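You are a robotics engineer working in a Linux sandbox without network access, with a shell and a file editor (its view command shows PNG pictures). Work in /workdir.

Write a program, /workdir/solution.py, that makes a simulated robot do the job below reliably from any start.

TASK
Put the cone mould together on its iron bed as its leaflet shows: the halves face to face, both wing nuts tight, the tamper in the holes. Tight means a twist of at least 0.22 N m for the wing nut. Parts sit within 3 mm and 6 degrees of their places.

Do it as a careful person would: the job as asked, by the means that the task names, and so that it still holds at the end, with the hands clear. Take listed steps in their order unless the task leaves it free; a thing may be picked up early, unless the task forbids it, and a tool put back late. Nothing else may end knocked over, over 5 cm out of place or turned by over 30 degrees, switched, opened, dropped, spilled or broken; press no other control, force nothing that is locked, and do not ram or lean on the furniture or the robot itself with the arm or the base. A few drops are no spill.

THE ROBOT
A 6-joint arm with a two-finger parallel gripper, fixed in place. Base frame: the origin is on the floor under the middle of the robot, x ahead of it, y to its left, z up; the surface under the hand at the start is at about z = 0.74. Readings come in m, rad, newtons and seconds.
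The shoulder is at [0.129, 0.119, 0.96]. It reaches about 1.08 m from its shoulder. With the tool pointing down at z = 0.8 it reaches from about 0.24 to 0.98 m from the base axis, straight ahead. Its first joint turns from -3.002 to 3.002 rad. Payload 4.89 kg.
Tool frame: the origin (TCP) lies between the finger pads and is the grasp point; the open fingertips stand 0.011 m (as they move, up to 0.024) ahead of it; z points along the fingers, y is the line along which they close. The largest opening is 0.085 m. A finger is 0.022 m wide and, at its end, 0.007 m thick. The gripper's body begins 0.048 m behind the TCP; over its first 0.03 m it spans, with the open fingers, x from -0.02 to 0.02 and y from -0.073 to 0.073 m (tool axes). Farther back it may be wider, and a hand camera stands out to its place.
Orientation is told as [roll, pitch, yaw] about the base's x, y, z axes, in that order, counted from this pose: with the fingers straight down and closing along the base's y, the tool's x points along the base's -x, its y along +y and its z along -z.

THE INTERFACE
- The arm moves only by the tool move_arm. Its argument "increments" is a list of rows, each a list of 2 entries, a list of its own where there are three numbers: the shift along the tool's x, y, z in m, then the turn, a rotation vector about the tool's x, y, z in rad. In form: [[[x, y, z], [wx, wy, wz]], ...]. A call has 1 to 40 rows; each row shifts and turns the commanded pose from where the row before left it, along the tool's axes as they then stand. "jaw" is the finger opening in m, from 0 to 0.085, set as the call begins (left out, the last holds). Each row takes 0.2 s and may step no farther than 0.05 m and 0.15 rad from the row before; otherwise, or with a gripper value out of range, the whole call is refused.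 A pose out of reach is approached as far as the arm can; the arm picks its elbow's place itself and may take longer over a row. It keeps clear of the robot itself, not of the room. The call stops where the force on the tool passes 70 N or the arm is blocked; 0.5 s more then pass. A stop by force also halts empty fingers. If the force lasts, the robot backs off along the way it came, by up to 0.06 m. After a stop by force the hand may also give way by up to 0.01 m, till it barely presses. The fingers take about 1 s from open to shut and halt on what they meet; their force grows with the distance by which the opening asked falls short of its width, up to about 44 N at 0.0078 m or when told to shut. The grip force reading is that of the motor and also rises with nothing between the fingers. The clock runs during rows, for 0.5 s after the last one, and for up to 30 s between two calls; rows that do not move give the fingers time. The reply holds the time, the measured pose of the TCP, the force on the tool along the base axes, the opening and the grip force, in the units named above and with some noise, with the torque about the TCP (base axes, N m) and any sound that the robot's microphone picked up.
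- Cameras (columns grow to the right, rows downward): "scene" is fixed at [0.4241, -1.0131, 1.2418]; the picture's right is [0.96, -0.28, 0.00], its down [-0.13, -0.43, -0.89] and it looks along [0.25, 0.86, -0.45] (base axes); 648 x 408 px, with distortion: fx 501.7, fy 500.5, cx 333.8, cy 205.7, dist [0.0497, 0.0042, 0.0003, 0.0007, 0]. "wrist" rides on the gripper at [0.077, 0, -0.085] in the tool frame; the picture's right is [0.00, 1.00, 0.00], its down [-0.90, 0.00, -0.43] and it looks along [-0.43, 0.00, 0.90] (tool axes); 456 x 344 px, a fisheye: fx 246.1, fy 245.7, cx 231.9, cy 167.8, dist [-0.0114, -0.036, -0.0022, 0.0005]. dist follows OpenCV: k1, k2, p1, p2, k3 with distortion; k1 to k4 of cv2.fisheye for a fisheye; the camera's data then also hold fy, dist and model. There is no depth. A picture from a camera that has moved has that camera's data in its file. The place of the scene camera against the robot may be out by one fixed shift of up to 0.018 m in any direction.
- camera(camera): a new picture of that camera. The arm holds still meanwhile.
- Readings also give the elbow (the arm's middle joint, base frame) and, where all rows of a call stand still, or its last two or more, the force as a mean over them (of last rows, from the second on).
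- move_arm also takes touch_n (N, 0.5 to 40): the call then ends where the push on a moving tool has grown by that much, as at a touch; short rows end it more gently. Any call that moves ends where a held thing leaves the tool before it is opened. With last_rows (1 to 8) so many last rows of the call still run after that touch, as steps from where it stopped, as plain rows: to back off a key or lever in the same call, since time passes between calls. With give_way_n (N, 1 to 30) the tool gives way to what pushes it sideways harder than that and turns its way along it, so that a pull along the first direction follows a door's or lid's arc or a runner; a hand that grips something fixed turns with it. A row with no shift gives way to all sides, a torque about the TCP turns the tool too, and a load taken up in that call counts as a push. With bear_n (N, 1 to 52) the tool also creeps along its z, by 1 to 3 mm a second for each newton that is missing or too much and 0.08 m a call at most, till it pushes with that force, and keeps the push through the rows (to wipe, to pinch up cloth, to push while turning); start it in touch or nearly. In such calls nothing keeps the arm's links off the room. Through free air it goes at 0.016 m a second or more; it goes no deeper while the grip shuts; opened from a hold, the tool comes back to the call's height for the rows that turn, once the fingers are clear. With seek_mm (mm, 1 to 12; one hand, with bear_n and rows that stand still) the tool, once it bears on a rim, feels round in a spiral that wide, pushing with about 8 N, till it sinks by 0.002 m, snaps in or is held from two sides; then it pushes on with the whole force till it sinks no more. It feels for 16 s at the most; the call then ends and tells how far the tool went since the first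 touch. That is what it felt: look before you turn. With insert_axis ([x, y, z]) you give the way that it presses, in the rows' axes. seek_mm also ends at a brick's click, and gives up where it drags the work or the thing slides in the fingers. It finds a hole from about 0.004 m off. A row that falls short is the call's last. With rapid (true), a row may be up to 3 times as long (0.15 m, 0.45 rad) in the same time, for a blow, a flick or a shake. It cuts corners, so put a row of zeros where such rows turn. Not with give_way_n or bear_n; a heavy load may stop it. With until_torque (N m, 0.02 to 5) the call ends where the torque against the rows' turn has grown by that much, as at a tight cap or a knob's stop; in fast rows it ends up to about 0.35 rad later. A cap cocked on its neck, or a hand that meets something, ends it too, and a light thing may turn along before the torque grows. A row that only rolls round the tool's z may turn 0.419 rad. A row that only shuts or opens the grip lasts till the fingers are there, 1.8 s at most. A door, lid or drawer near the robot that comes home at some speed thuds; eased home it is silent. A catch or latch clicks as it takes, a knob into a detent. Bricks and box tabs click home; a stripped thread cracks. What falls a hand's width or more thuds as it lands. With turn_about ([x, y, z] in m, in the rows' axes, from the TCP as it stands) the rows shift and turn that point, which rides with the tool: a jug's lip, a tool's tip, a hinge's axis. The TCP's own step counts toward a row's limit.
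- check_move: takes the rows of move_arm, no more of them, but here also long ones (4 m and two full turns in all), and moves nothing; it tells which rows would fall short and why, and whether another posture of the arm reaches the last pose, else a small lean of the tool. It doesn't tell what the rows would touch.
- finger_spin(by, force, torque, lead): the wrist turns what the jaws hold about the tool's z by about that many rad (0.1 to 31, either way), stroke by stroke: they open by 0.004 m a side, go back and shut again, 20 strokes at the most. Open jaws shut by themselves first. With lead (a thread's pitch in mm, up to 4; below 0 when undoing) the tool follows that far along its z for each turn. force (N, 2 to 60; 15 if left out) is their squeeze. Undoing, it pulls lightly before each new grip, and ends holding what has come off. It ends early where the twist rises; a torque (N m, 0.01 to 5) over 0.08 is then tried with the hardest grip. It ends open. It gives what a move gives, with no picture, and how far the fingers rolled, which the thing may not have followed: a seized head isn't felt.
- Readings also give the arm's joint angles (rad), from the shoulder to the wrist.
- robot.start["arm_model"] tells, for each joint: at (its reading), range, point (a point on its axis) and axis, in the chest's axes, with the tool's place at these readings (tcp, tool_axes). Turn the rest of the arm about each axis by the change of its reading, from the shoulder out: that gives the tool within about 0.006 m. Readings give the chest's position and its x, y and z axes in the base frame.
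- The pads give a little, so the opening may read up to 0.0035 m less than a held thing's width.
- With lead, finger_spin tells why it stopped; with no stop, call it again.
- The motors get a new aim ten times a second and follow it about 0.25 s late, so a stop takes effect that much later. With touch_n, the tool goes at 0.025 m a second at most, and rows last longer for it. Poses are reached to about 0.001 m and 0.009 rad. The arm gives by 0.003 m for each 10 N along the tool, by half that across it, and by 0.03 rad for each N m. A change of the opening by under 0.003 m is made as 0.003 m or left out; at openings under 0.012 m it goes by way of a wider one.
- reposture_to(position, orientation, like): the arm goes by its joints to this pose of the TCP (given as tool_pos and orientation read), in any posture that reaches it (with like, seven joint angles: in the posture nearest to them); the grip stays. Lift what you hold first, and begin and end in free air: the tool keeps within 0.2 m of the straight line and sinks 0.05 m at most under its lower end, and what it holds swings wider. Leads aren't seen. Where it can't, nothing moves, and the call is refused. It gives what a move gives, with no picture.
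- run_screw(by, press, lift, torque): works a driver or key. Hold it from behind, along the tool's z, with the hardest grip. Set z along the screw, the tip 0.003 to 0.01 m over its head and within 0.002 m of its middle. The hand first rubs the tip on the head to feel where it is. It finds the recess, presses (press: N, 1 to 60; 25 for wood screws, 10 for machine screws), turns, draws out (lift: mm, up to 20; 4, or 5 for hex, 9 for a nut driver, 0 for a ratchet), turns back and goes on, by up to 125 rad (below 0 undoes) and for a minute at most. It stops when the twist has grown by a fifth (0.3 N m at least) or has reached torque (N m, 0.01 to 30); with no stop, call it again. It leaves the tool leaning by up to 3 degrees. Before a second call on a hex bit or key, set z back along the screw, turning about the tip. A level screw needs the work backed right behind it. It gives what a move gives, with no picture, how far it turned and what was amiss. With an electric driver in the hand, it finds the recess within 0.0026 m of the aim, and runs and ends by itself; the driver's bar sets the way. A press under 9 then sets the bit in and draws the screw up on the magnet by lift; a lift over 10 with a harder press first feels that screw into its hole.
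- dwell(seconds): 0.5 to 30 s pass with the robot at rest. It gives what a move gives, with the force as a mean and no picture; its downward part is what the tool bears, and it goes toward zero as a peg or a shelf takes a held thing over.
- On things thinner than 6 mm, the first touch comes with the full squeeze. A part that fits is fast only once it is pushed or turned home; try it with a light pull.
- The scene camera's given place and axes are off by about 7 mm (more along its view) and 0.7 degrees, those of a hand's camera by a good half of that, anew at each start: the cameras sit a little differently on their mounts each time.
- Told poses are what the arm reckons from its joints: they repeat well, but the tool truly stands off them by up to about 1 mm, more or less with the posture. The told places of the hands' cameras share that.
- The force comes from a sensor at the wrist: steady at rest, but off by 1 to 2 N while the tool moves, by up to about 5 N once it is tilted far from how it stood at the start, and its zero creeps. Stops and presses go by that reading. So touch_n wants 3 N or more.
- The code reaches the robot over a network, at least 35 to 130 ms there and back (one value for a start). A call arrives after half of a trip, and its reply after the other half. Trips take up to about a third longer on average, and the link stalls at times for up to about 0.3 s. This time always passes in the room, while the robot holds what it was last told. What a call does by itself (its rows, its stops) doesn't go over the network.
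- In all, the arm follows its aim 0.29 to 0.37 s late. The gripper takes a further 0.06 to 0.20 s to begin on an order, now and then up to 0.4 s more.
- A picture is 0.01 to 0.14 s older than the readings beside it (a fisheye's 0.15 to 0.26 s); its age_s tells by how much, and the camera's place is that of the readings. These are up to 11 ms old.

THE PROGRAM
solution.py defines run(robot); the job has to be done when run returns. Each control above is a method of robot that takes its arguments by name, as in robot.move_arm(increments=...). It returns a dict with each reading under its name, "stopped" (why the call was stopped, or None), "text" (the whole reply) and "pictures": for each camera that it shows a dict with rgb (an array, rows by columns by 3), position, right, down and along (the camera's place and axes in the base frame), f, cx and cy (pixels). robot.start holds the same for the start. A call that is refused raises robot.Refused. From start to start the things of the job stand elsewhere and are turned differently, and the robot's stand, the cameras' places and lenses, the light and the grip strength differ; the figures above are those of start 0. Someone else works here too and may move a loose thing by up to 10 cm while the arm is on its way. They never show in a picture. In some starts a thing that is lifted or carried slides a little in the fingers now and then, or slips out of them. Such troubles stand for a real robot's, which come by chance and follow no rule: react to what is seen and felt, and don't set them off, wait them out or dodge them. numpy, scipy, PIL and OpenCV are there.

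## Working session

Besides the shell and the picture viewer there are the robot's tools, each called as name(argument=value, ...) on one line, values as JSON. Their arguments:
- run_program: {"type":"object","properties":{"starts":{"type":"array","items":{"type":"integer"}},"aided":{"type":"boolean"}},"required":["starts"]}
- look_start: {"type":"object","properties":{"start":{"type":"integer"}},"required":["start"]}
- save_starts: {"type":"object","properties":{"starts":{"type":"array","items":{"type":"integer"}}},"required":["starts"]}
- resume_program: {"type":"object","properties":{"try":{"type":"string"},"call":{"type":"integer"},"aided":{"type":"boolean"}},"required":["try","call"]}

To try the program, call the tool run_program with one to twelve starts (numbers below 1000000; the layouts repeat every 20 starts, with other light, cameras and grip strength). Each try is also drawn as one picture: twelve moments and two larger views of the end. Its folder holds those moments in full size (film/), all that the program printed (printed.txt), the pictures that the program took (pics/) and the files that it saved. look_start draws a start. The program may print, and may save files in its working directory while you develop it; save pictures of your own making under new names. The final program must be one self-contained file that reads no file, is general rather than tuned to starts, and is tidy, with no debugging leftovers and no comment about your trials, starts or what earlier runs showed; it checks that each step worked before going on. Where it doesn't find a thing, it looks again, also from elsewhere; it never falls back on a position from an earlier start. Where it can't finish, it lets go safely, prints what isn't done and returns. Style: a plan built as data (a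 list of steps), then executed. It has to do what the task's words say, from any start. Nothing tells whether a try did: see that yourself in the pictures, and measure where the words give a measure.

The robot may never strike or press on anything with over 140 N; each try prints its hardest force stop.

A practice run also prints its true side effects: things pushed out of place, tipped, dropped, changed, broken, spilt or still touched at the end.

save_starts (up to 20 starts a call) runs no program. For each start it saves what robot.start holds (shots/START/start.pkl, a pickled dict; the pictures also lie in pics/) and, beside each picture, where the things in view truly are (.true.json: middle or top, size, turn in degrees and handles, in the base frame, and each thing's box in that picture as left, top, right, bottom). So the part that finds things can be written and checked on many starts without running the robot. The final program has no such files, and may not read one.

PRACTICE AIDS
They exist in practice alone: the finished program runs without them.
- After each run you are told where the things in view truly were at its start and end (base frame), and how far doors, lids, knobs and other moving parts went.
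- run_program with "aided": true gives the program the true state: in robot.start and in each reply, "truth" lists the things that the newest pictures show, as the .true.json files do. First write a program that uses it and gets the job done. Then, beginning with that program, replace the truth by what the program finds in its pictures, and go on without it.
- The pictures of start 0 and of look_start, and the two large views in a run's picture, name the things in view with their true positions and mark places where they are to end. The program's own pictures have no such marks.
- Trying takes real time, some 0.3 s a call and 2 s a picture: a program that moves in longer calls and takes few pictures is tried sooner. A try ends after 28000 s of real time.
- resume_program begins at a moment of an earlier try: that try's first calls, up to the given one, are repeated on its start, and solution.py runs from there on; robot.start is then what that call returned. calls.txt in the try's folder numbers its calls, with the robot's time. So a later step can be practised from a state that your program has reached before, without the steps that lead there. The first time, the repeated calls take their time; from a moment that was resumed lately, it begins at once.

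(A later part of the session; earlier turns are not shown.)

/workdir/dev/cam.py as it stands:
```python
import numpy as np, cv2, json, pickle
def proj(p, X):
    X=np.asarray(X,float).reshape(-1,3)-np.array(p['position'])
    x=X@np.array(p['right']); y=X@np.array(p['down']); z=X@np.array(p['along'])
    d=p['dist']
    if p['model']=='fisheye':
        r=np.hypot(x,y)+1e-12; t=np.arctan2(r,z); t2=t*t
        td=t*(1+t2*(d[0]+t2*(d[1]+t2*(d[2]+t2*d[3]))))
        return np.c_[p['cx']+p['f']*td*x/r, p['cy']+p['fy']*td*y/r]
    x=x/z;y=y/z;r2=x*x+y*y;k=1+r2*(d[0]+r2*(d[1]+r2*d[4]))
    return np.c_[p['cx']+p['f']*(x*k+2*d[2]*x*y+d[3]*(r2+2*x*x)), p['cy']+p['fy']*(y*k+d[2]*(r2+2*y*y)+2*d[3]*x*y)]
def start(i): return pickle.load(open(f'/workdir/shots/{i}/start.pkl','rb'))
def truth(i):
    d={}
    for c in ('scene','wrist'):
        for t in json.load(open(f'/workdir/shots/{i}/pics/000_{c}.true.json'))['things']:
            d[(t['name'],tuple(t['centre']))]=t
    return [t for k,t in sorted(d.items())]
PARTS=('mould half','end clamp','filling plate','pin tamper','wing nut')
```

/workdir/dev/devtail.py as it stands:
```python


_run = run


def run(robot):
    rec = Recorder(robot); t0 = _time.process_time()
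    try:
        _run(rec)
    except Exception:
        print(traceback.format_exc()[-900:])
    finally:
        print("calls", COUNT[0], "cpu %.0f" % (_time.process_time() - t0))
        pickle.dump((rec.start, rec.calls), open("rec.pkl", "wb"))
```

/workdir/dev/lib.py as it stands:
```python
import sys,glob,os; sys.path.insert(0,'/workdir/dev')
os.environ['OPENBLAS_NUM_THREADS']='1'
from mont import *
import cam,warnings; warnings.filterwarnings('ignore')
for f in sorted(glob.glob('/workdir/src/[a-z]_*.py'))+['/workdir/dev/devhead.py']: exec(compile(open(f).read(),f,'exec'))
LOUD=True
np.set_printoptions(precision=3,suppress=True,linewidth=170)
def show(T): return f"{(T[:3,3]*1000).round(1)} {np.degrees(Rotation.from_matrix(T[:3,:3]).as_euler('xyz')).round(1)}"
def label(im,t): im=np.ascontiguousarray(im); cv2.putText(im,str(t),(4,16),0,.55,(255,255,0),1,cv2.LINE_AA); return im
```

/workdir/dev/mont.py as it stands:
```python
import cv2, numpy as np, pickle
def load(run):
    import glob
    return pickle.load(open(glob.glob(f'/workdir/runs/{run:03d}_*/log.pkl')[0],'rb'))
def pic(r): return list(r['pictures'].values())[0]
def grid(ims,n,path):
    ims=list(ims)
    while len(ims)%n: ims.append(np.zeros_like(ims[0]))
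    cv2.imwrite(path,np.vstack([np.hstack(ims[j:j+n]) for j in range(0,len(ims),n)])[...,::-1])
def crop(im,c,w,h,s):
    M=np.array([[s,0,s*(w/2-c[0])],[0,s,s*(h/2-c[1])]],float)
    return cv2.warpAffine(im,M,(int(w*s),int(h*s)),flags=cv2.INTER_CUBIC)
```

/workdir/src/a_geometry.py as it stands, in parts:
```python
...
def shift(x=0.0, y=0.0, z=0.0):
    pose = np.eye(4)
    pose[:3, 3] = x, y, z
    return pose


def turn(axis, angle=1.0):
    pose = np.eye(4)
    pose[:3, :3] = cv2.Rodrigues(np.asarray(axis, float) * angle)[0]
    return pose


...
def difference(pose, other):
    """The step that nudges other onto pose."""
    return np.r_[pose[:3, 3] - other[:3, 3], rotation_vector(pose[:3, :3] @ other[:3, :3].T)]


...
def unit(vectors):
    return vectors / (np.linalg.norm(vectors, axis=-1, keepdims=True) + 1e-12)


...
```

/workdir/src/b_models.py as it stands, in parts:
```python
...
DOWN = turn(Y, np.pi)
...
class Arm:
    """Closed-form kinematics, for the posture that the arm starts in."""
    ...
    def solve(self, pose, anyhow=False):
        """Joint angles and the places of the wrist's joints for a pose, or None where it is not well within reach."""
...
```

View /workdir/runs/017_start0/film.png

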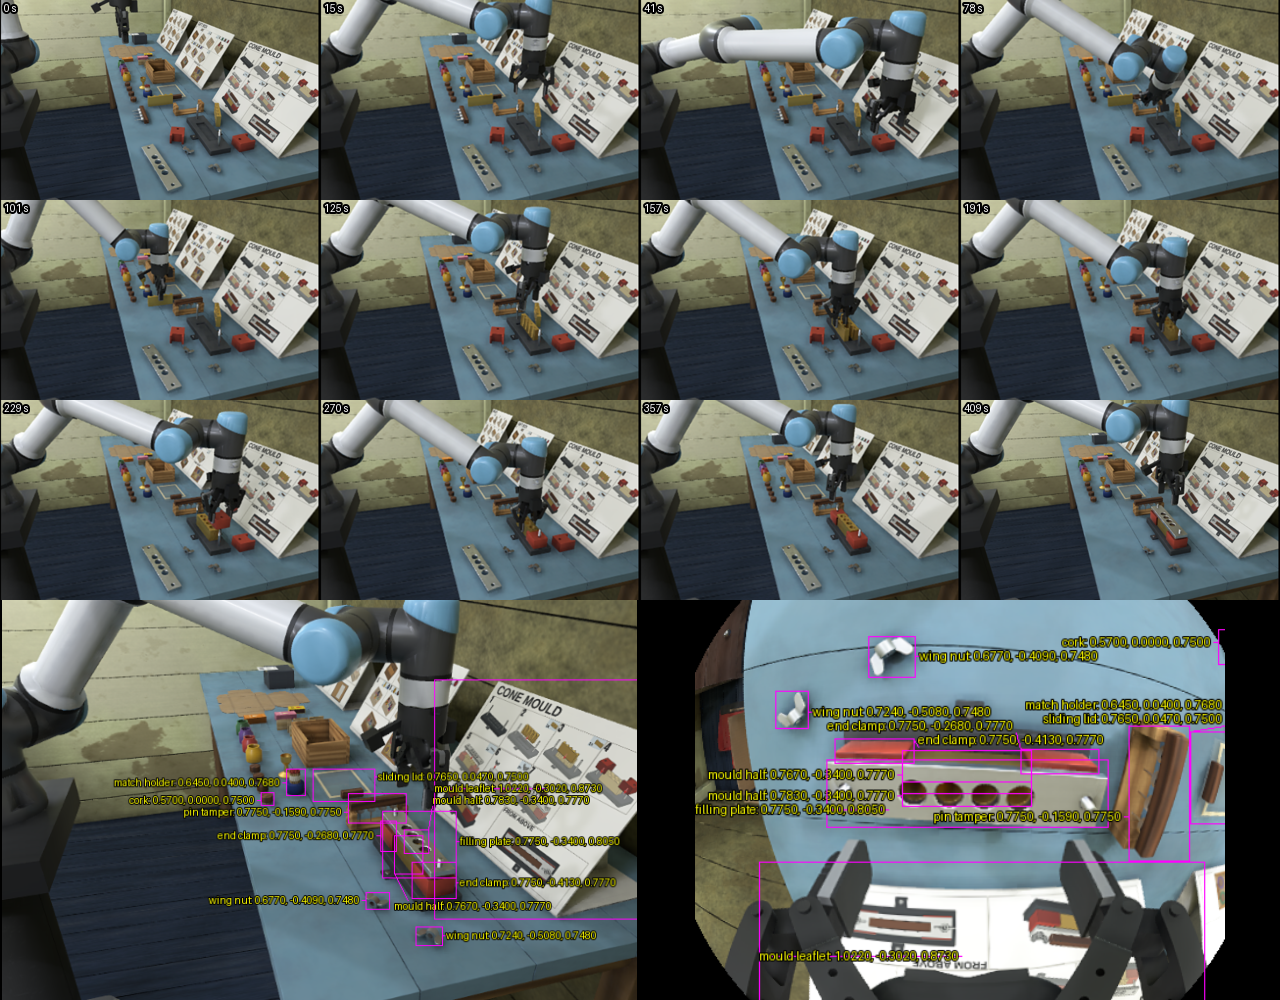

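```bash
cd /workdir/dev; cat > t18.py <<'EOF'
from lib import *
import pickle
start,calls=pickle.load(open(glob.glob('/workdir/runs/%s*/rec.pkl'%sys.argv[1])[0],'rb'))
def P(r):
    T=shift(*r['tool_pos']); T[:3,:3]=Rotation.from_euler('xyz',r['orientation']).as_matrix()@DOWN[:3,:3]; return T
C=P(start); A=Arm(start); lo,hi=map(int,sys.argv[2].split('-'))
for n,(name,args,r) in enumerate(calls,1):
    if name!='move_arm': continue
    C0=C
    for a,b in args['increments']: C=C@shift(*a)@turn(b)
    M=P(r)
    if r['stopped']: d=unit((C-C0)[:3,3]); C=shift(*(d*((M-C)[:3,3]@d)))@C
    if lo<=n<=hi:
        q=np.array(r['joint angles'])[[0,1,3,4,5,6]]
        print(n,len(args['increments']),'step',((C-C0)[:3,3]*1000).round(1),'e',(difference(M,C)*1000).round(1),'dq',((A.solve(M,True)[0]-A.solve(C,True)[0])*1000).round(1),'S' if r['stopped'] else '')
EOF
python t18.py 017 36-80; python - <<'EOF'
import pickle
s,c=pickle.load(open('/workdir/runs/017_start0/rec.pkl','rb')); print(c[51][2]['text'])
EOF
```

```text
36 3 step [  0.    1.  -11.5] e [ 1.1  0.7  0.1 -4.   5.4 -1.1] dq [ 3.   2.  -5.5 -2.4  4.4  7. ] 
37 7 step [-0.3 -0.1 -8.1] e [ 0.4  0.7 -0.  -0.9 -0.3 -3. ] dq [ 0.9 -1.1  2.7  4.4 -0.9  4.3] S
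38 2 step [0. 0. 0.] e [ 0.4  0.7 -0.   1.1 -0.3 -3. ] dq [ 0.5 -0.5  1.7  2.4 -2.3  3.2] 
39 5 step [ -0.1 -20.2  28.5] e [ 0.   1.2 -0.  -0.9  1.3 -1.8] dq [ 1.4 -1.4  2.8  2.8  0.2  4. ] 
40 25 step [-94.6 141.8   3.7] e [-0.1  1.   0.1 -1.  -3.7  3.3] dq [ 1.4 -1.4  3.6  6.  -0.2 -1.9] 
42 1 step [ 0.2  0.8 -2.8] e [ 0.5  1.2 -0.1  1.1  0.3  3.4] dq [ 1.7  0.9 -1.6 -1.2 -0.9 -1.7] 
43 5 step [ -0.6  -0.2 -23.7] e [0.5 0.6 0.1 3.2 4.2 3.5] dq [ 0.5  1.7 -5.2 -8.5 -1.7 -3. ] 
44 2 step [ 0.   0.6 -0.2] e [ 0.9  1.   0.2  3.  -0.8  3.7] dq [ 0.7  0.8 -2.3 -1.7 -3.1 -2.9] 
45 1 step [0. 0. 0.] e [ 0.8  1.   0.2  3.  -0.8  3.7] dq [ 0.7  0.6 -2.  -1.6 -3.1 -3. ] 
47 3 step [ 0.  0. 15.] e [ 0.4  1.1 -0.1  3.1  0.2  3.7] dq [ 0.8  0.7 -1.3 -1.8 -2.8 -2.8] 
48 26 step [ 102.5 -277.8   17.2] e [ 0.2  0.7 -0.6  0.  -3.8 -4.7] dq [ 0.2 -1.4  5.2  6.9 -2.2  4.9] 
50 4 step [ 1.2  0.7 -8.4] e [ 0.5  0.5  0.1  1.   1.2 -4. ] dq [ 0.9  1.2 -3.2 -3.6 -0.2  4.9] 
51 4 step [-0.3  0.2 -0.7] e [ 0.2  0.4  0.3 -2.  -1.8 -3.4] dq [ 0.8 -1.5  2.8  3.8  0.6  4.1] 
52 4 step [ 0.3  0.1 -0.2] e [ 0.4  0.7  0.  -2.   3.2 -3.7] dq [ 2.1  1.2 -2.9 -3.2  3.4  5.8] 
53 5 step [-0.2 -0.3  0.3] e [ 0.3  1.4  0.4 -5.   0.2 -3. ] dq [ 3.  -2.1  3.6  4.2  4.2  6. ] 
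54 5 step [ 0.1 -0.3 -7.1] e [ 0.3  0.2 -0.   0.  -4.8 -0.4] dq [-0.4 -1.6  4.3  6.5 -2.8  0. ] S
55 2 step [0. 0. 0.] e [ 0.5  0.9  1.1  0.  -4.8 -0.4] dq [ 0.5 -3.2  4.2  4.9 -2.8  0.9] 
56 4 step [-0.  -0.2 25. ] e [-0.3  1.6  0.7  0.  -4.8 -2.4] dq [ 0.6 -5.2  9.1  7.8 -2.8  3. ] 
57 23 step [-4.5  6.8 42.8] e [ 0.7  1.3 -0.  -1.6 -5.9  0.1] dq [ 1.2 -3.1  7.3 10.1 -2.1  1.1] 
59 11 step [-4.8 -7.6  0.7] e [ 0.2  1.2  0.1 -3.9 -1.1  1.7] dq [ 2.2 -2.3  4.8  5.6  2.5  0.5] 
61 13 step [ 90.5  93.1 -57.9] e [-0.   1.   0.2 -3.1  0.8 -1.7] dq [ 2.  -1.1  2.   1.6  3.1  3.7] 
63 1 step [ 0.4 -0.3 -3. ] e [ 0.5  1.1  0.1 -2.3  2.6 -2.5] dq [ 2.4  1.4 -3.4 -3.3  3.2  4.9] 
64 5 step [ -0.4  -0.1 -23.8] e [ 0.2  1.4 -0.5 -1.6  4.5 -1.2] dq [ 2.6  2.2 -3.9 -5.   3.4  3.8] 
65 2 step [ 0.2 -0.3  0.7] e [-0.4  0.7  0.  -2.4 -2.8  0. ] dq [ 0.8 -3.5  7.9  8.   0.9  0.8] 
66 1 step [0. 0. 0.] e [-0.4  0.7 -0.1 -2.4 -2.8  0. ] dq [ 0.8 -3.4  8.   8.2  0.9  0.8] 
68 3 step [ 0. -0. 15.] e [ 0.3  0.7 -0.3 -2.4 -2.8  0. ] dq [ 1.1 -1.4  4.6  6.7  0.9  1.1] 
69 28 step [-116.7  -90.3   22.3] e [ 0.7  1.1 -0.7 -0.4 -2.8  3.3] dq [ 1.3 -0.1  2.9  5.3 -1.3 -2. ] 
71 4 step [-0.5 -0.4 -7.7] e [ 0.   0.6 -0.5  1.6 -2.8  6.5] dq [-0.3 -0.7  3.1  3.7 -2.9 -6.8] 
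72 4 step [ 0.7  0.5 -0.2] e [-0.4  0.1 -0.4  3.6 -0.8  0.7] dq [-1.3 -0.1  0.9 -0.7 -3.4 -2.1] 
73 4 step [ 0.4  0.5 -0.1] e [ 0.   0.3 -0.4 -3.4  2.2  4. ] dq [ 1.7  0.5  0.3  1.   4.  -2.3] 
74 5 step [-0.5 -0.3 -0. ] e [ 0.7  0.2 -0.3 -1.4  4.2  8.2] dq [ 1.9  2.9 -5.4 -5.1  3.6 -6.3] 
75 5 step [-0.4  0.1 -9.2] e [ 0.   0.6  0.  -1.4 -2.8  1.5] dq [ 0.5 -1.8  4.4  5.7 -0.5 -1. ] S
76 2 step [0. 0. 0.] e [ 0.1  0.5  0.1  0.6 -2.8  1.5] dq [-0.  -1.4  2.9  3.4 -2.1 -1.5] 
77 4 step [-0.1  0.  25. ] e [ 0.4  0.6 -0.1 -1.4 -2.8  1.5] dq [ 0.8 -1.   3.   5.1 -0.5 -0.7] 
78 8 step [-4.9  6.2 45. ] e [ 0.3  0.7  0.3  0.2 -1.6  2.8] dq [ 0.5 -1.   1.5  1.6 -1.1 -2.2] 
80 11 step [-3.9 -7.8 -0.4] e [0.4 0.2 0.  2.1 0.4 5. ] dq [ 0.   1.3 -2.9 -3.2 -1.4 -5. ] 
time: 113.3
tool_pos: [0.7833, -0.3386, 0.8113]
orientation: [0.005, -0.005, 1.572]
wrist_force: [0.2, 0.0, -5.7]
wrist_torque: [0.01, 0.05, 0.0]
width: 0.016
grasp_force: 44.1
joint angles: [-0.607, 0.906, 0.0, 1.108, 2.007, 1.569, -2.18]
elbow: [0.339, -0.1849, 1.2221]
joints allow a turn about the tool's z of: [5.236, -0.873]
chest position: [0.0002, -0.0002, 0.9599]
chest axes: [[1.0, 0.0, -0.0002], [0.0, 1.0, 0.0001], [0.0002, -0.0001, 1.0]]
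```

```bash
cd /workdir; ls; wc -l src/*.py; cat dev/build.sh; cat src/a_geometry.py src/b_models.py
```

```text
dev
pics
runs
shots
solution.py
src
start0
v
  207 src/a_geometry.py
  225 src/b_models.py
  228 src/c_vision.py
  149 src/c_wsearch.py
   54 src/d_hand.py
   83 src/e_space.py
   76 src/f_kinds.py
  204 src/g_world.py
  177 src/h_plan.py
  124 src/i_job.py
  113 src/k_job.py
   33 src/z_run.py
 1673 total
#!/bin/bash
# build.sh [extra.py ...] : development build;  RUN=dir STEP=n resumes from a stored state
cd /workdir; cat src/[a-z]_*.py dev/devhead.py > solution.py
if [ -n "$RUN" ]; then python - <<EOP
import pickle,zlib,base64,glob
n,S=pickle.load(open(glob.glob('/workdir/runs/$RUN*/state$STEP.pkl')[0],'rb')); print('call',n)
open('/workdir/solution.py','a').write('\nFIRST[0]=$STEP; COUNT[0]=%d; STATE[0]=%r\n'%(n,base64.b85encode(zlib.compress(pickle.dumps(S)))))
EOP
fi
cat "$@" dev/devtail.py >> solution.py </dev/null; python -c "import solution"
import functools
import itertools
from dataclasses import dataclass, field

import cv2
import numpy as np
from scipy import ndimage
from scipy.spatial import cKDTree
from scipy.spatial.transform import Rotation

MM = 0.001
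X, Y, Z = np.eye(3)


# ------------------------------------------------------------------ poses (4 x 4 matrices)

def shift(x=0.0, y=0.0, z=0.0):
    pose = np.eye(4)
    pose[:3, 3] = x, y, z
    return pose


def turn(axis, angle=1.0):
    pose = np.eye(4)
    pose[:3, :3] = cv2.Rodrigues(np.asarray(axis, float) * angle)[0]
    return pose


def inverse(pose):
    back = np.eye(4)
    back[:3, :3] = pose[:3, :3].T
    back[:3, 3] = -pose[:3, :3].T @ pose[:3, 3]
    return back


def carry(pose, points):
    return np.asarray(points) @ pose[:3, :3].T + pose[:3, 3]


def rotation_vector(matrix):
    return Rotation.from_matrix(matrix[:3, :3]).as_rotvec()


def nudged(pose, step):
    """The pose shifted by step[:3] and turned about its own origin by step[3:], in outer axes."""
    new = turn(step[3:]) @ pose
    new[:3, 3] = pose[:3, 3] + step[:3]
    return new


def difference(pose, other):
    """The step that nudges other onto pose."""
    return np.r_[pose[:3, 3] - other[:3, 3], rotation_vector(pose[:3, :3] @ other[:3, :3].T)]


def apart(pose, other):
    step = difference(pose, other)
    return np.linalg.norm(step[:3]), np.linalg.norm(step[3:])


def unit(vectors):
    return vectors / (np.linalg.norm(vectors, axis=-1, keepdims=True) + 1e-12)


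def heading(vector):
    return np.arctan2(vector[1], vector[0])


# ------------------------------------------------------------------ shapes (drawn in mm, kept in m)

def rectangle(x0, x1, y0, y1):
    return np.array([(x0, y0), (x1, y0), (x1, y1), (x0, y1)], float)


def arc(x, y, radius, start=0.0, end=2 * np.pi, count=17):
    angles = np.linspace(start, end, count)
    return np.c_[x + radius * np.cos(angles), y + radius * np.sin(angles)]


def level(outline, z):
    return np.c_[outline, np.full(len(outline), z)]


class Shape:
    """A rigid thing: convex solids that hide and collide, edges that show, and a coloured skin."""

    SIDES = 14

    def __init__(self, spacing=2.0):
        self.spacing = spacing
        self.planes = np.zeros((0, self.SIDES, 4))
        self.corners, self.paints = [], []
        self.points, self.tangents = np.zeros((0, 3)), np.zeros((0, 3))
        self.rounds = []
        self.skin, self.normals, self.colours = np.zeros((0, 3)), np.zeros((0, 3)), np.zeros(0, int)

    def line(self, path, closed=False, pose=np.eye(4)):
        path = carry(pose, np.array(path, float))
        for a, b in zip(path, np.roll(path, -1, 0) if closed else path[1:]):
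            count = max(1, int(round(np.linalg.norm(b - a) / self.spacing)))
            places = a + np.outer((np.arange(count) + 0.5) / count, b - a)
            self.points = np.vstack([self.points, places * MM])
            self.tangents = np.vstack([self.tangents, np.tile(unit(b - a), (count, 1))])

    def ring(self, x, y, radius, z, start=0.0, end=2 * np.pi):
        count = max(6, int(round(radius * abs(end - start) / self.spacing * 1.5)))
        angles = start + (end - start) * (np.arange(count) + 0.5) / count
        across = np.c_[np.cos(angles), np.sin(angles), np.zeros(count)]
        self.points = np.vstack([self.points, ([x, y, z] + radius * across) * MM])
        self.tangents = np.vstack([self.tangents, np.cross(Z, across)])

    def frame(self, outline, z0, z1, pose=np.eye(4)):
        """All edges of a prism."""
        self.line(level(outline, z0), True, pose)
        self.line(level(outline, z1), True, pose)
        for x, y in outline:
            self.line([(x, y, z0), (x, y, z1)], False, pose)

    def solid(self, outline, z0, z1, colour, pose=np.eye(4)):
        """A prism over a convex, counter-clockwise outline. Without a colour it has no skin."""
        after = np.roll(outline, -1, 0)
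        outward = level(unit((after - outline)[:, ::-1] * [1, -1]), 0.0)
        normals = np.vstack([outward, Z, -Z]) @ pose[:3, :3].T
        anchors = carry(pose, np.vstack([level(outline, z0), (0, 0, z1), (0, 0, z0)])) * MM
        planes = np.c_[normals, -np.sum(normals * anchors, 1)]
        self.planes = np.vstack([self.planes, [planes[np.arange(self.SIDES) % len(planes)]]])
        self.corners.append(carry(pose, np.vstack([level(outline, z0), level(outline, z1)])) * MM)
        self.paints.append(colour)
        if colour is None:
            return

        def spread(low, high):
            count = max(1, int(round((high - low) / (2 * self.spacing))))
            return low + (high - low) * (np.arange(count) + 0.5) / count

        grid = np.array(list(itertools.product(*map(spread, outline.min(0), outline.max(0)))))
        grid = grid[np.all(np.einsum("pij,ij->pi", grid[:, None] - outline, outward[:, :2]) < 0, 1)]
        faces = [(level(grid, z1), Z), (level(grid, z0), -Z)]
        for a, b, normal in zip(outline, after, outward):
            run = a + np.outer(spread(0, np.linalg.norm(b - a)), unit(b - a))
            faces += [(level(run, z), normal) for z in spread(z0, z1)]
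        for places, normal in faces:
            self.skin = np.vstack([self.skin, carry(pose, places) * MM])
            self.normals = np.vstack([self.normals, np.tile(pose[:3, :3] @ normal, (len(places), 1))])
            self.colours = np.r_[self.colours, [colour] * len(places)].astype(int)
        outside = self.distance(self.skin + 0.1 * MM * self.normals) > 0
        self.skin, self.normals, self.colours = (a[outside] for a in (self.skin, self.normals, self.colours))

    def block(self, outline, z0, z1, colour, pose=np.eye(4)):
        self.solid(outline, z0, z1, colour, pose)
        self.frame(outline, z0, z1, pose)

    def rod(self, x, y, radius, z0, z1, colour, rims=(), top_radius=None):
        """A cylinder or cone along z, whose outline depends on where it is seen from."""
        top_radius = radius if top_radius is None else top_radius
        self.solid(arc(x, y, min(radius, top_radius), count=13)[:-1], z0, z1, colour)
        count = max(2, int(round((z1 - z0) / self.spacing)))
        for share in (np.arange(count) + 0.5) / count:
            self.rounds.append(np.array([x, y, z0 + share * (z1 - z0), radius + share * (top_radius - radius)]) * MM)
        for z in rims:
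            self.ring(x, y, radius if z == z0 else top_radius, z)

    def middle(self):
        return self.skin.mean(0)

    def cloud(self):
        return np.vstack([self.skin, self.points])

    def radius(self):
        return np.linalg.norm(self.cloud - self.middle, axis=1).max()

    def lowest(self, pose, solids=slice(None)):
        return carry(pose, np.vstack(self.corners[solids]))[:, 2].min()

    def standing(self, pose):
        """The pose raised or lowered till the shape touches z = 0."""
        return shift(z=-self.lowest(pose)) @ pose

    def distance(self, points):
        """Distance from the nearest solid, negative inside and too small near corners."""
        heights = points @ self.planes[..., :3].reshape(-1, 3).T + self.planes[..., 3].ravel()
        return heights.reshape(len(points), len(self.planes), self.SIDES).max(2).min(1)

    def hides(self, eye, points, grown=-0.25 * MM):
        """Which points lie behind a solid, seen from the eye."""
        normals, offsets = self.planes[..., :3], self.planes[..., 3] - grown
        start = normals @ eye + offsets
        rate = ((points - eye) @ normals.reshape(-1, 3).T).reshape(len(points), *start.shape)
        crossing = -start / np.where(np.abs(rate) < 1e-12, 1e-12, rate)
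        enter = np.where(rate < 0, crossing, 0.0).max(2)
        leave = np.where(rate >= 0, crossing, 1.0).min(2)
        return np.any((enter > 0) & (enter < np.minimum(leave, 1.0)), 1)

    def edges(self, eye):
        """Edge points and their tangents, with the outlines of the rods as the eye sees them."""
        if not self.rounds:
            return self.points, self.tangents
        centres, radii = np.array(self.rounds)[:, :3], np.array(self.rounds)[:, 3:]
        toward = (eye - centres) * [1, 1, 0]
        near = np.clip(radii / (np.linalg.norm(toward, axis=1, keepdims=True) + 1e-9), 0, 1)
        toward = unit(toward)
        sides = [centres + radii * (near * toward + sign * np.sqrt(1 - near ** 2) * np.cross(Z, toward))
                 for sign in (1, -1)]
        return np.vstack([self.points] + sides), np.vstack([self.tangents, np.tile(Z, (2 * len(centres), 1))])


# ------------------------------------------------------------------ the things of the job

TABLE, RED, BRASS, WALNUT, PINE, IRON, STEEL = range(7)
HOLES = (-37.5, -12.5, 12.5, 37.5)
STUD_X, STUD_TOP = 88.0, 83.5
POCKET_FLOOR, BED_TOP, MOULD_TOP, PLATE_TOP, REST_TOP = 14.0, 20.0, 60.0, 70.0, 42.5
HALF_TURN = turn(Z, np.pi)
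SIDEWAYS = np.array([[0, 0, 1, 0], [1, 0, 0, 0], [0, 1, 0, 0], [0, 0, 0, 1.0]])
TABLE_Z = 0.74


def bed_shape():
    """Origin on the table under its middle, x along it."""
    shape = Shape(3.0)
    outline = rectangle(-107.7, 107.7, -35.7, 35.7)
    shape.solid(outline, 0, POCKET_FLOOR, IRON)
    for side in (np.eye(4), HALF_TURN):
        shape.solid(rectangle(58, 107.7, -35.7, 35.7), 0, BED_TOP - 0.5, IRON, side)
        shape.solid(rectangle(-58, 58, 18, 35.7), 0, BED_TOP - 0.5, IRON, side)
        shape.solid(rectangle(-12, 12, 35.7, 58), 0, 4.2, IRON, side)
        shape.solid(rectangle(-4, 4, 44, 52), 4.2, 7, STEEL, side)
        shape.line(level([(-12, 36), (-12, 58), (12, 58), (12, 36)], 4.2), False, side)
    shape.line(level(rectangle(-107.9, 107.9, -35.9, 35.9), 0.7), True)
    shape.line(level(rectangle(-107.8, 107.8, -35.8, 35.8), BED_TOP - 0.7), True)
    shape.line(level(rectangle(-58, 58, -18, 18), BED_TOP - 0.2), True)
    for x in (-STUD_X, STUD_X):
        shape.rod(x, 0, 3.9, BED_TOP, MOULD_TOP, IRON)
        shape.rod(x, 0, 4.0, MOULD_TOP, STUD_TOP - 1, STEEL)
        shape.ring(x, 0, 3.2, STUD_TOP)
    return shape


def rest_shape():
    """The tamper's wooden rest: two posts on a sole."""
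    shape = Shape()
    shape.block(rectangle(-50.2, 50.2, -19.8, 19.8), 0, 4.5, PINE)
    for side in (np.eye(4), HALF_TURN):
        shape.block(rectangle(50.2, 61.7, -19.8, 19.8), 0, REST_TOP, PINE, side)
    return shape


def leaflet_shape():
    """Origin in the middle of its front foot, by whose white margin it is found; the board leans back along y."""
    shape = Shape(4.0)
    shape.solid(rectangle(-210, 210, 0, 14), 0, 8, STEEL)
    shape.solid(np.array([(0, 0), (193, 0), (120, 265.0)]), -210, 210, None, SIDEWAYS)
    shape.line([(-210, 0, 1), (210, 0, 1), (210, 120, 265), (-210, 120, 265)], True)
    return shape


def half_shape():
    """Origin at the foot of the grooved face, y into the metal."""
    shape = Shape()
    outline = rectangle(-56, 56, 0, 16)
    shape.solid(outline, 0, 46, BRASS)
    shape.line(level(outline, 0), True)
    shape.line(level([(-56, 0), (-56, 16), (56, 16), (56, 0)], 46))
    for x, y in outline:
        shape.line([(x, y, 0), (x, y, 46)])
    lands = [-56] + [x + side for x in HOLES for side in (-9, 9)] + [56]
    for start, end in zip(lands[::2], lands[1::2]):
        shape.line([(start, 0, 46), (end, 0, 46)])
    for x in HOLES:
        shape.ring(x, 0, 9, 46, 0, np.pi)
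        shape.line([(x - 9, 0, 46), (x - 1, 0, 6)])
        shape.line([(x + 9, 0, 46), (x + 1, 0, 6)])
    return shape


def clamp_shape():
    """Origin at the foot of its hole; the jaws point along -x."""
    shape = Shape()
    shape.solid(rectangle(-31.7, 12.5, -23.8, 23.8), 0, 34, RED)
    shape.solid(rectangle(-43.6, -31.7, 16.5, 23.8), 0, 34, RED)
    shape.solid(rectangle(-43.6, -31.7, -23.8, -16.5), 0, 34, RED)
    shape.frame(np.array([(12.5, -23.8), (12.5, 23.8), (-43.6, 23.8), (-43.6, 16.5), (-31.7, 16.5),
                          (-31.7, -16.5), (-43.6, -16.5), (-43.6, -23.8)]), 0.2, 33.8)
    for z in (0, 34):
        shape.ring(0, 0, 4.3, z)
    return shape


def plate_shape():
    """Origin in the middle of its underside."""
    shape = Shape()
    outline = rectangle(-101.7, 101.7, -20.9, 20.9)
    shape.solid(outline, 0, 9.7, STEEL)
    shape.frame(outline, 0.3, 9.5)
    for x, radius in [(-STUD_X, 4.5), (STUD_X, 4.5)] + [(x, 9.5) for x in HOLES]:
        shape.ring(x, 0, radius, 9.7)
        shape.ring(x, 0, radius, 0)
        metal = np.hypot(shape.skin[:, 0] - x * MM, shape.skin[:, 1]) > (radius + 1) * MM
        shape.skin, shape.normals, shape.colours = shape.skin[metal], shape.normals[metal], shape.colours[metal]
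    return shape


def nut_shape():
    """Origin in the middle of its seat, wings along x."""
    shape = Shape(1.2)
    shape.rod(0, 0, 8.3, 0, 11.2, STEEL, rims=(0, 11.2), top_radius=7.9)
    wing = np.array([(8.1, 2.6), (16.1, 5.3), (19.5, 17.8), (18.6, 20.3), (15.7, 21.7), (13.1, 21.5),
                     (11.0, 19.9), (6.4, 11.1)])
    for side in (np.eye(4), HALF_TURN):
        upright = side @ turn(X, np.pi / 2)
        shape.solid(wing, -1.6, 1.6, STEEL, upright)
        for z in (-1.5, 1.5):
            shape.line(level(wing, z), False, upright)
    for z in (0, 11.2):
        shape.ring(0, 0, 4.0, z)
    return shape


def tamper_shape():
    """Origin in the middle of the bar's underside; the pins point along -z."""
    shape = Shape()
    shape.solid(rectangle(-60.7, 60.7, -8.5, 8.5), 0, 17.7, WALNUT)
    shape.frame(rectangle(-60.7, 60.7, -8.3, 8.3), 0.3, 17.5)
    for x in HOLES:
        shape.rod(x, 0, 8.6, -9, 0, STEEL, rims=(-9,))
        shape.rod(x, 0, 0.9, -34, -9, STEEL, rims=(-34,), top_radius=1.6)
    return shape


# ------------------------------------------------------------------ the hand

CAMERA = np.array([[0, -0.9026, -0.4305, 0.077], [1, 0, 0, 0], [0, -0.4305, 0.9026, -0.0845], [0, 0, 0, 1]])
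DOWN = turn(Y, np.pi)
WIDEST = 0.085
FINGERS, BULK = slice(4), slice(4, None)


def tip_depth(opening):
    """How far the fingertips stand ahead of the TCP; they swing on links."""
    return np.sqrt(0.0575 ** 2 - (opening / 2 - 0.0057) ** 2) - 0.033


@functools.lru_cache(maxsize=None)
def hand_shape(opening_mm):
    """Fingers, body, camera and wrist in the tool frame. Only the pads have edges."""
    shape = Shape(2.0)
    inner, tip = opening_mm / 2, tip_depth(opening_mm * MM) / MM
    swing = 0.8 * (1 - opening_mm / 85) - 0.13
    elbow = 30.6 + 31.8 * np.cos(swing), -83.5 + 31.8 * np.sin(swing)
    links = np.float32([(inner + 1, tip - 39), (inner + 14, tip - 38), (inner + 32, tip - 47),
                        (elbow[0] + 8, elbow[1] + 4), (elbow[0] + 6, -97), (7, -97), (7, -75)])
    links = cv2.convexHull(links)[:, 0].astype(float)
    for side in (np.eye(4), HALF_TURN):
        shape.solid(rectangle(-11, 11, inner, inner + 6.7), tip - 37.4, tip, None, side)
        shape.solid(rectangle(-7.5, 7.5, inner + 6.7, inner + 13.5), tip - 40, tip - 5, None, side)
    for side in (np.eye(4), HALF_TURN):
        shape.solid(links, -19.5, 19.5, None, side @ SIDEWAYS)
    shape.solid(rectangle(-20, 20, -25, 25), -80, -65, None)
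    shape.solid(arc(0, 0, 40, count=13)[:-1], -150, -78, None)
    shape.solid(arc(0, 0, 48, count=13)[:-1], -300, -150, None)
    shape.solid(rectangle(-59, -30, -18, 18), -135, -78, None)
    shape.solid(rectangle(-14, 14, -14, 14), -26, 0, None, shift(*CAMERA[:3, 3] * (1 / MM - 1)) @ CAMERA)
    shape.solid(rectangle(30, 80, -6, 6), -125, -95, None)
    return shape


def pads_shape(opening):
    """The edges of the finger pads that the wrist camera sees sharply."""
    shape = Shape(1.5)
    inner, tip = opening / MM / 2 + 0.2, tip_depth(opening) / MM + 0.3
    for side in (1, -1):
        near, far = side * inner, side * (inner + 6.6)
        shape.line([(11, far, tip - 5), (11, far, tip - 35)])
        shape.line([(11, far, tip - 37.3), (11, near, tip - 37.3)])
        shape.line([(-11, near, tip - 5), (-11, near, tip - 35)])
        shape.line([(-7, near, tip), (7, near, tip)])
    return shape


class Arm:
    """Closed-form kinematics, for the posture that the arm starts in."""

    def __init__(self, start):
        model = start["arm_model"]
        used = [0, 1, 3, 4, 5, 6]
        self.zero = np.array(model["at"])[used]
        self.limits = np.array(model["range"])[used]
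        self.points = np.array(model["point"])[used] + start["chest position"]
        self.axes = unit(np.array(model["axis"])[used])
        self.home = np.eye(4)
        self.home[:3, :3] = Rotation.from_matrix(np.transpose(model["tool_axes"])).as_matrix()
        self.home[:3, 3] = np.array(model["tcp"]) + start["chest position"]
        wrist = self.points[4] + self.axes[4] * ((self.points[5] - self.points[4]) @ self.axes[4])
        self.offset = (wrist - self.points[0]) @ self.axes[1]
        self.upper, self.fore, self.link = np.linalg.norm(
            np.cross(np.diff([*self.points[1:4], wrist], axis=0), self.axes[1]), axis=1)
        self.tool_length = np.linalg.norm(self.home[:3, 3] - wrist)

    def forward(self, joints):
        pose = np.eye(4)
        for point, axis, angle in zip(self.points, self.axes, joints - self.zero):
            pose = pose @ shift(*point) @ turn(axis, angle) @ shift(*-point)
        return pose @ self.home

    def solve(self, pose, anyhow=False):
        """Joint angles and the places of the wrist's joints for a pose, or None where it is not well within reach."""
        along = pose[:3, 2]
        wrist = pose[:3, 3] - self.tool_length * along - self.points[0]
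        pan = heading(wrist) - np.arcsin(min(1.0, self.offset / np.hypot(*wrist[:2])))
        out, side = np.array([np.cos(pan), np.sin(pan), 0]), np.array([-np.sin(pan), np.cos(pan), 0])
        link = unit(np.cross(along, side))
        first = wrist - self.link * link
        span = np.hypot(first @ out, first[2])
        cosine = (span ** 2 - self.upper ** 2 - self.fore ** 2) / (2 * self.upper * self.fore)
        bend = np.arccos(np.clip(cosine, -1, 1))
        lift = np.arctan2(first @ out, first[2]) - np.arctan2(self.fore * np.sin(bend),
                                                                self.upper + self.fore * np.cos(bend))
        pitch = np.arctan2(-link[2], link @ out)
        roll = np.arctan2(pose[:3, 0] @ np.cross(along, -link), -pose[:3, 0] @ link)
        joints = np.array([pan, lift, bend, lift + bend - pitch, np.arccos(along @ side), roll])
        within = np.all((joints > self.limits[:, 0] + 0.1) & (joints < self.limits[:, 1] - 0.1))
        if anyhow or within and abs(along @ side) < 0.93:
            return joints, self.points[0] + np.array([wrist, first, first - 0.127 * side])
        return None

    def strain(self, pose):
        """Grows as the tool leans, the arm stretches and the last joint nears its stop."""
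        bend, roll = self.solve(pose, True)[0][[2, 5]]
        return 2 * (1 + pose[2, 2]) + 3 * max(0.0, 0.5 - bend) + max(0.0, abs(roll) - 2.4)
```

```bash
cd /workdir; cat src/d_hand.py src/e_space.py src/f_kinds.py
```

```text
# ------------------------------------------------------------------ moving the hand

class Hand:
    """The arm, the gripper and the wrist camera, driven by poses of the TCP."""

    def __init__(self, robot):
        self.robot, self.arm, self.mount = robot, Arm(robot.start), np.eye(4)
        self.note(robot.start)

    def note(self, reply):
        self.reply, self.opening, self.force = reply, reply["width"], np.array(reply["wrist_force"])
        self.pose = shift(*reply["tool_pos"])
        self.pose[:3, :3] = Rotation.from_euler("xyz", reply["orientation"]).as_matrix() @ DOWN[:3, :3]

    def rows(self, rows, **options):
        """Runs rows of shift and turn in the tool's axes. True if nothing stopped them."""
        rows = [[list(map(float, row[:3])), list(map(float, row[3:]))] for row in rows]
        for first in range(0, len(rows), 40):
            self.note(self.robot.move_arm(increments=rows[first:first + 40], **options))
            if self.reply["stopped"]:
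                return False
        return True

    def move(self, *poses, stride=0.04, swing=0.13, still=0, **options):
        """Goes through the poses in straight lines."""
        rows, at = [], self.pose
        for pose in poses:
            step = difference(pose, at)
            count = int(max(np.linalg.norm(step[:3]) / stride, np.linalg.norm(step[3:]) / swing)) + 1
            for _ in range(count):
                rows.append((step.reshape(2, 3) @ at[:3, :3]).ravel() / count)
                at = nudged(at, step / count)
        return self.rows(rows + [np.zeros(6)] * still, **options)

    def settle(self, pose, back=8 * MM, within=0.3 * MM, tries=4):
        """Comes down to the pose, over again till the joints' friction is made up for."""
        for _ in range(tries):
            self.move(shift(z=back) @ pose, pose, stride=0.008, still=1)
            off, askew = apart(self.pose, pose)
            if off < within and askew < 10 * within:
                break

    def jaws(self, opening, wait=2):
        self.rows([np.zeros(6)] * wait, jaw=float(np.clip(opening, 0, WIDEST)))

    def weigh(self):
        """The mean force on the tool at rest."""
        self.note(self.robot.dwell(seconds=0.5))
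        return self.force

    def look(self):
        return View(self.robot.camera(camera="wrist")["pictures"]["wrist"], self.pose, self.opening, self.mount)


# ------------------------------------------------------------------ keeping clear

FAR = 0.03


class Space:
    """Points that the hand and its load keep away from, besides the table."""

    def __init__(self, arm, points):
        self.arm, self.points = arm, points

    def gap(self, tool, opening, load=None):
        """The room left round the hand at this pose, up to FAR; below zero if it is out of reach."""
        solved, hand = self.arm.solve(tool), hand_shape(round(opening / MM))
        if solved is None:
            return -1.0
        wrist = solved[1]
        tall = self.points[self.points[:, 2] > wrist[:, 2].min() - 0.1]
        return min(self.gap_round(hand, tool), hand.lowest(tool, BULK) - TABLE_Z, wrist[:, 2].min() - TABLE_Z - 0.07,
                   np.linalg.norm(tall[:, None] - wrist, axis=2).min(initial=1) - 0.07,
                   FAR if load is None else self.gap_round(load.shape, tool @ load.pose))

    def gap_round(self, shape, pose):
        local, gap = carry(inverse(pose), self.points).T, FAR
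        for corners, planes in zip(shape.corners, shape.planes):
            low, high = corners.min(0)[:, None] - gap, corners.max(0)[:, None] + gap
            near = local[:, np.all((local > low) & (local < high), 0)]
            gap = (planes[:, :3] @ near + planes[:, 3:]).max(0).min(initial=gap)
        return gap

    def line(self, start, end):
        """Poses along the straight line, turning the way that the joints can."""
        first, last = self.arm.solve(start, True)[0], self.arm.solve(end, True)[0]
        count = int(max(np.abs(last - first).max() / 0.12, apart(start, end)[0] / 0.03)) + 1
        poses = []
        for share in np.arange(1, count) / count:
            poses.append(self.arm.forward(first + share * (last - first)))
            poses[-1][:3, 3] = start[:3, 3] + share * (end - start)[:3, 3]
        return poses + [end]

    def over(self, pose, height):
        """The pose raised to the height, and drawn in as far as the arm needs."""
        inward = unit((self.arm.points[0] - pose[:3, 3]) * [1, 1, 0])
        for pull in np.arange(0, 0.3, 0.015):
            raised = shift(*pull * inward + Z * max(0.0, height - pose[2, 3])) @ pose
            if self.arm.solve(raised):
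                break
        return raised

    def route(self, start, end, opening, load=None, wanted=0.015):
        """The lowest way from start to end that leaves enough room, or else the roomiest."""
        need = min(wanted, self.gap(end, opening, load) - MM)
        best = -np.inf, None
        for rise in (None, 0.0, 0.03, 0.06, 0.1, 0.15, 0.22):
            stops = [] if rise is None else [self.over(pose, max(start[2, 3], end[2, 3]) + rise) for pose in (start, end)]
            stops = [start, *stops, end]
            poses = [pose for a, b in zip(stops, stops[1:]) if max(apart(a, b)) > 1e-4 for pose in self.line(a, b)]
            spare = min((self.spare(pose, opening, load, need, start, end) for pose in poses), default=0.0)
            if spare >= 0:
                return poses
            best = max(best, (spare, poses), key=lambda option: option[0])
        return best[1] if best[0] > 4 * MM - need else None

    def spare(self, pose, opening, load, need, start, end):
        """Room beyond the need; away from both ends the way also leads over whatever may lie on the table."""
        lowest = hand_shape(round(opening / MM)).lowest(pose)
        if load is not None:
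            lowest = min(lowest, load.shape.lowest(pose @ load.pose))
        away = min(np.linalg.norm((pose - other)[:2, 3]) for other in (start, end))
        return min(self.gap(pose, opening, load) - min(need, apart(pose, start)[0] / 4),
                   lowest - TABLE_Z - min(0.06, 0.008 + away))

    def vantage(self, target, distance, azimuth, opening=WIDEST):
        """A pose from which the wrist camera looks at the target, as nearly along the azimuth as can be."""
        options = itertools.product(np.arange(-7, 9) * np.pi / 8, (0, -0.2, 0.2, -0.4, -0.6), (1, 1.2, 1.5, 1.9))
        for swing, lean, longer in sorted(options, key=lambda o: abs(o[0]) + 2 * abs(o[1]) + 2 * o[2]):
            pose = turn(Z, azimuth + swing) @ DOWN @ turn(Y, lean)
            pose[:3, 3] = target - carry(pose @ CAMERA, Z * distance * longer)
            if pose[2, 3] > TABLE_Z + 0.07 and self.gap(pose, opening) > 0.02:
                return pose
        return None


# ------------------------------------------------------------------ how the parts lie and are held

@dataclass(eq=False)
class Grip:
    """The tool's pose in a part's frame and the width between the pads. A fine grip will do for assembly."""
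    pose: np.ndarray
    width: float
    cost: float
    fine: bool


def grips(centre, closing, side, width, depth, angles=range(0, 360, 15), aside=0.0, cost=0.0, fine=()):
    """The hand comes from the side, turned by each angle about the closing axis, till its tips are depth past the centre."""
    frame = shift(*np.multiply(centre, MM))
    frame[:3, :3] = np.c_[np.cross(side, closing), closing, -side]
    tips = shift(aside * MM, 0, depth * MM - tip_depth(width * MM))
    return [Grip(frame @ turn(Y, np.radians(angle)) @ tips @ flip, width * MM, cost, angle in fine)
            for angle in angles for flip in (np.eye(4), HALF_TURN)]


def pin_grips(angle, side):
    """On the tamper's two inner pins, clear of their collars."""
    sine, cosine = np.sin(np.radians(angle)), np.cos(np.radians(angle))
    return [grip for less in (0, 2.5) for grip in grips(
        (0, 0, -9 - (13 + 8.6 * sine) / cosine), side * X, side * Y, 28.2, (7.5 - 11 * abs(sine)) / cosine - less,
        [angle], cost=abs(angle - 20) / 30 + less / 3)]


@dataclass(eq=False)
class Kind:
    """stances: how it lies by itself; propped: how else it may be found; twins: turns that leave it the same."""
    name: str
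    shape: Shape
    stances: list
    twins: list
    grips: list
    propped: list = field(default_factory=list)

    def __post_init__(self):
        self.stances, self.propped = ([self.shape.standing(s) for s in group] for group in (self.stances, self.propped))


UPRIGHT, ON_SIDE, UPSIDE_DOWN, ON_END = np.eye(4), turn(X, np.pi / 2), turn(X, np.pi), turn(Y, np.pi / 2)
STEEP = (0, 15, 345)
HALF = Kind("mould half", half_shape(), [UPRIGHT, ON_SIDE, ON_SIDE.T, UPSIDE_DOWN, ON_END, ON_END.T], [UPRIGHT], [
    *grips((0, 8, 30), Y, Z, 16, 6, fine=STEEP),
    *grips((0, 8, 30), Y, Z, 16, -4, cost=0.6, fine=STEEP),
    *grips((25, 8, 30), Y, Z, 16, 6, cost=1.5), *grips((-25, 8, 30), Y, Z, 16, 6, cost=1.5),
    *grips((0, 8, 23), Z, Y, 46, 5), *grips((0, 8, 23), Z, Y, 46, -3, cost=0.6)])
CLAMP = Kind("end clamp", clamp_shape(), [UPRIGHT, ON_SIDE, ON_END, ON_END.T], [UPRIGHT, shift(z=0.034) @ UPSIDE_DOWN], [
    *grips((-10, 0, 17), Y, Z, 47.6, 3, fine=(*STEEP, 30, 330, 150, 165, 180, 195, 210)),
    *grips((-10, 0, 17), Y, Z, 47.6, -6, cost=0.6, fine=(0, 180)),
    *grips((-9.6, 0, 17), X, Z, 44.2, -3, (0, 180), cost=1),
    *grips((-15.5, 20, 17), X, Z, 56, 3, cost=1.5), *grips((-15.5, -20, 17), X, Z, 56, 3, cost=1.5),
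    *grips((-10, 0, 17), Z, Y, 34, 0)])
PLATE = Kind("filling plate", plate_shape(), [UPRIGHT], [
    twin @ flip for twin in (UPRIGHT, shift(z=0.0097) @ UPSIDE_DOWN) for flip in (UPRIGHT, HALF_TURN)], [
    *[grip for x in (0, -25, 25) for grip in grips((x, 0, 4.85), Y, Z, 41.8, 3.4, (0, 180), cost=abs(x) / 25, fine=(0, 180))],
    *[grip for x in (0, -25, 25, -50, 50) for grip in grips((x, 0, 4.85), Y, Z, 41.8, 0.5, cost=1 + abs(x) / 25)]],
    propped=[ON_SIDE])
NUT = Kind("wing nut", nut_shape(), [ON_SIDE, UPRIGHT], [UPRIGHT, HALF_TURN], [
    *grips((0, 0, 17.8), X, Z, 39, 11, [0], fine=[0]),
    *grips((0, 0, 17.8), X, Z, 39, 11, (10, -10), cost=3, fine=(10, -10)),
    *[grip for sign in (1, -1) for grip in grips((0, 0, 17.8), X, Z, 39, 4, sign * np.arange(35, 60, 5), -5 * sign)],
    *grips((0, 0, 17.8), X, Z, 39, 6.5, (90, 270)), *grips((0, 0, 17.8), X, Z, 39, 3.5, cost=1),
    *grips((0, 0, 10), Z, Y, 20, 6, (0, 180), cost=1), *grips((0, 0, 10), Z, Y, 20, 3, cost=1.5),
    *grips((0, 0, 5), Y, Z, 16.5, 1, [0], cost=0.5)])
TAMPER = Kind("pin tamper", tamper_shape(), [ON_SIDE, UPSIDE_DOWN], [UPRIGHT, HALF_TURN], [
    *grips((0, 0, 9), Y, Z, 17, 4.3, (*STEEP, 30, 330), fine=STEEP),
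    *[grip for x in (-25, 25) for grip in grips((x, 0, 9), Y, Z, 17, 4.3, STEEP, cost=1, fine=[0])],
    *[grip for angle in (-45, -30, -15, 0, 10, 20, 30) for side in (1, -1) for grip in pin_grips(angle, side)],
    *[grip for side in (1, -1) for grip in grips((0, 8.5 * side, 4.3), Z, side * Y, 26.7, 5.5, [0], cost=1.5)],
    *[grip for x in (-60, 60) for grip in grips((x, 0, 8.8), Z, Y, 17.7, 4, cost=2)]],
    propped=[UPRIGHT])
```

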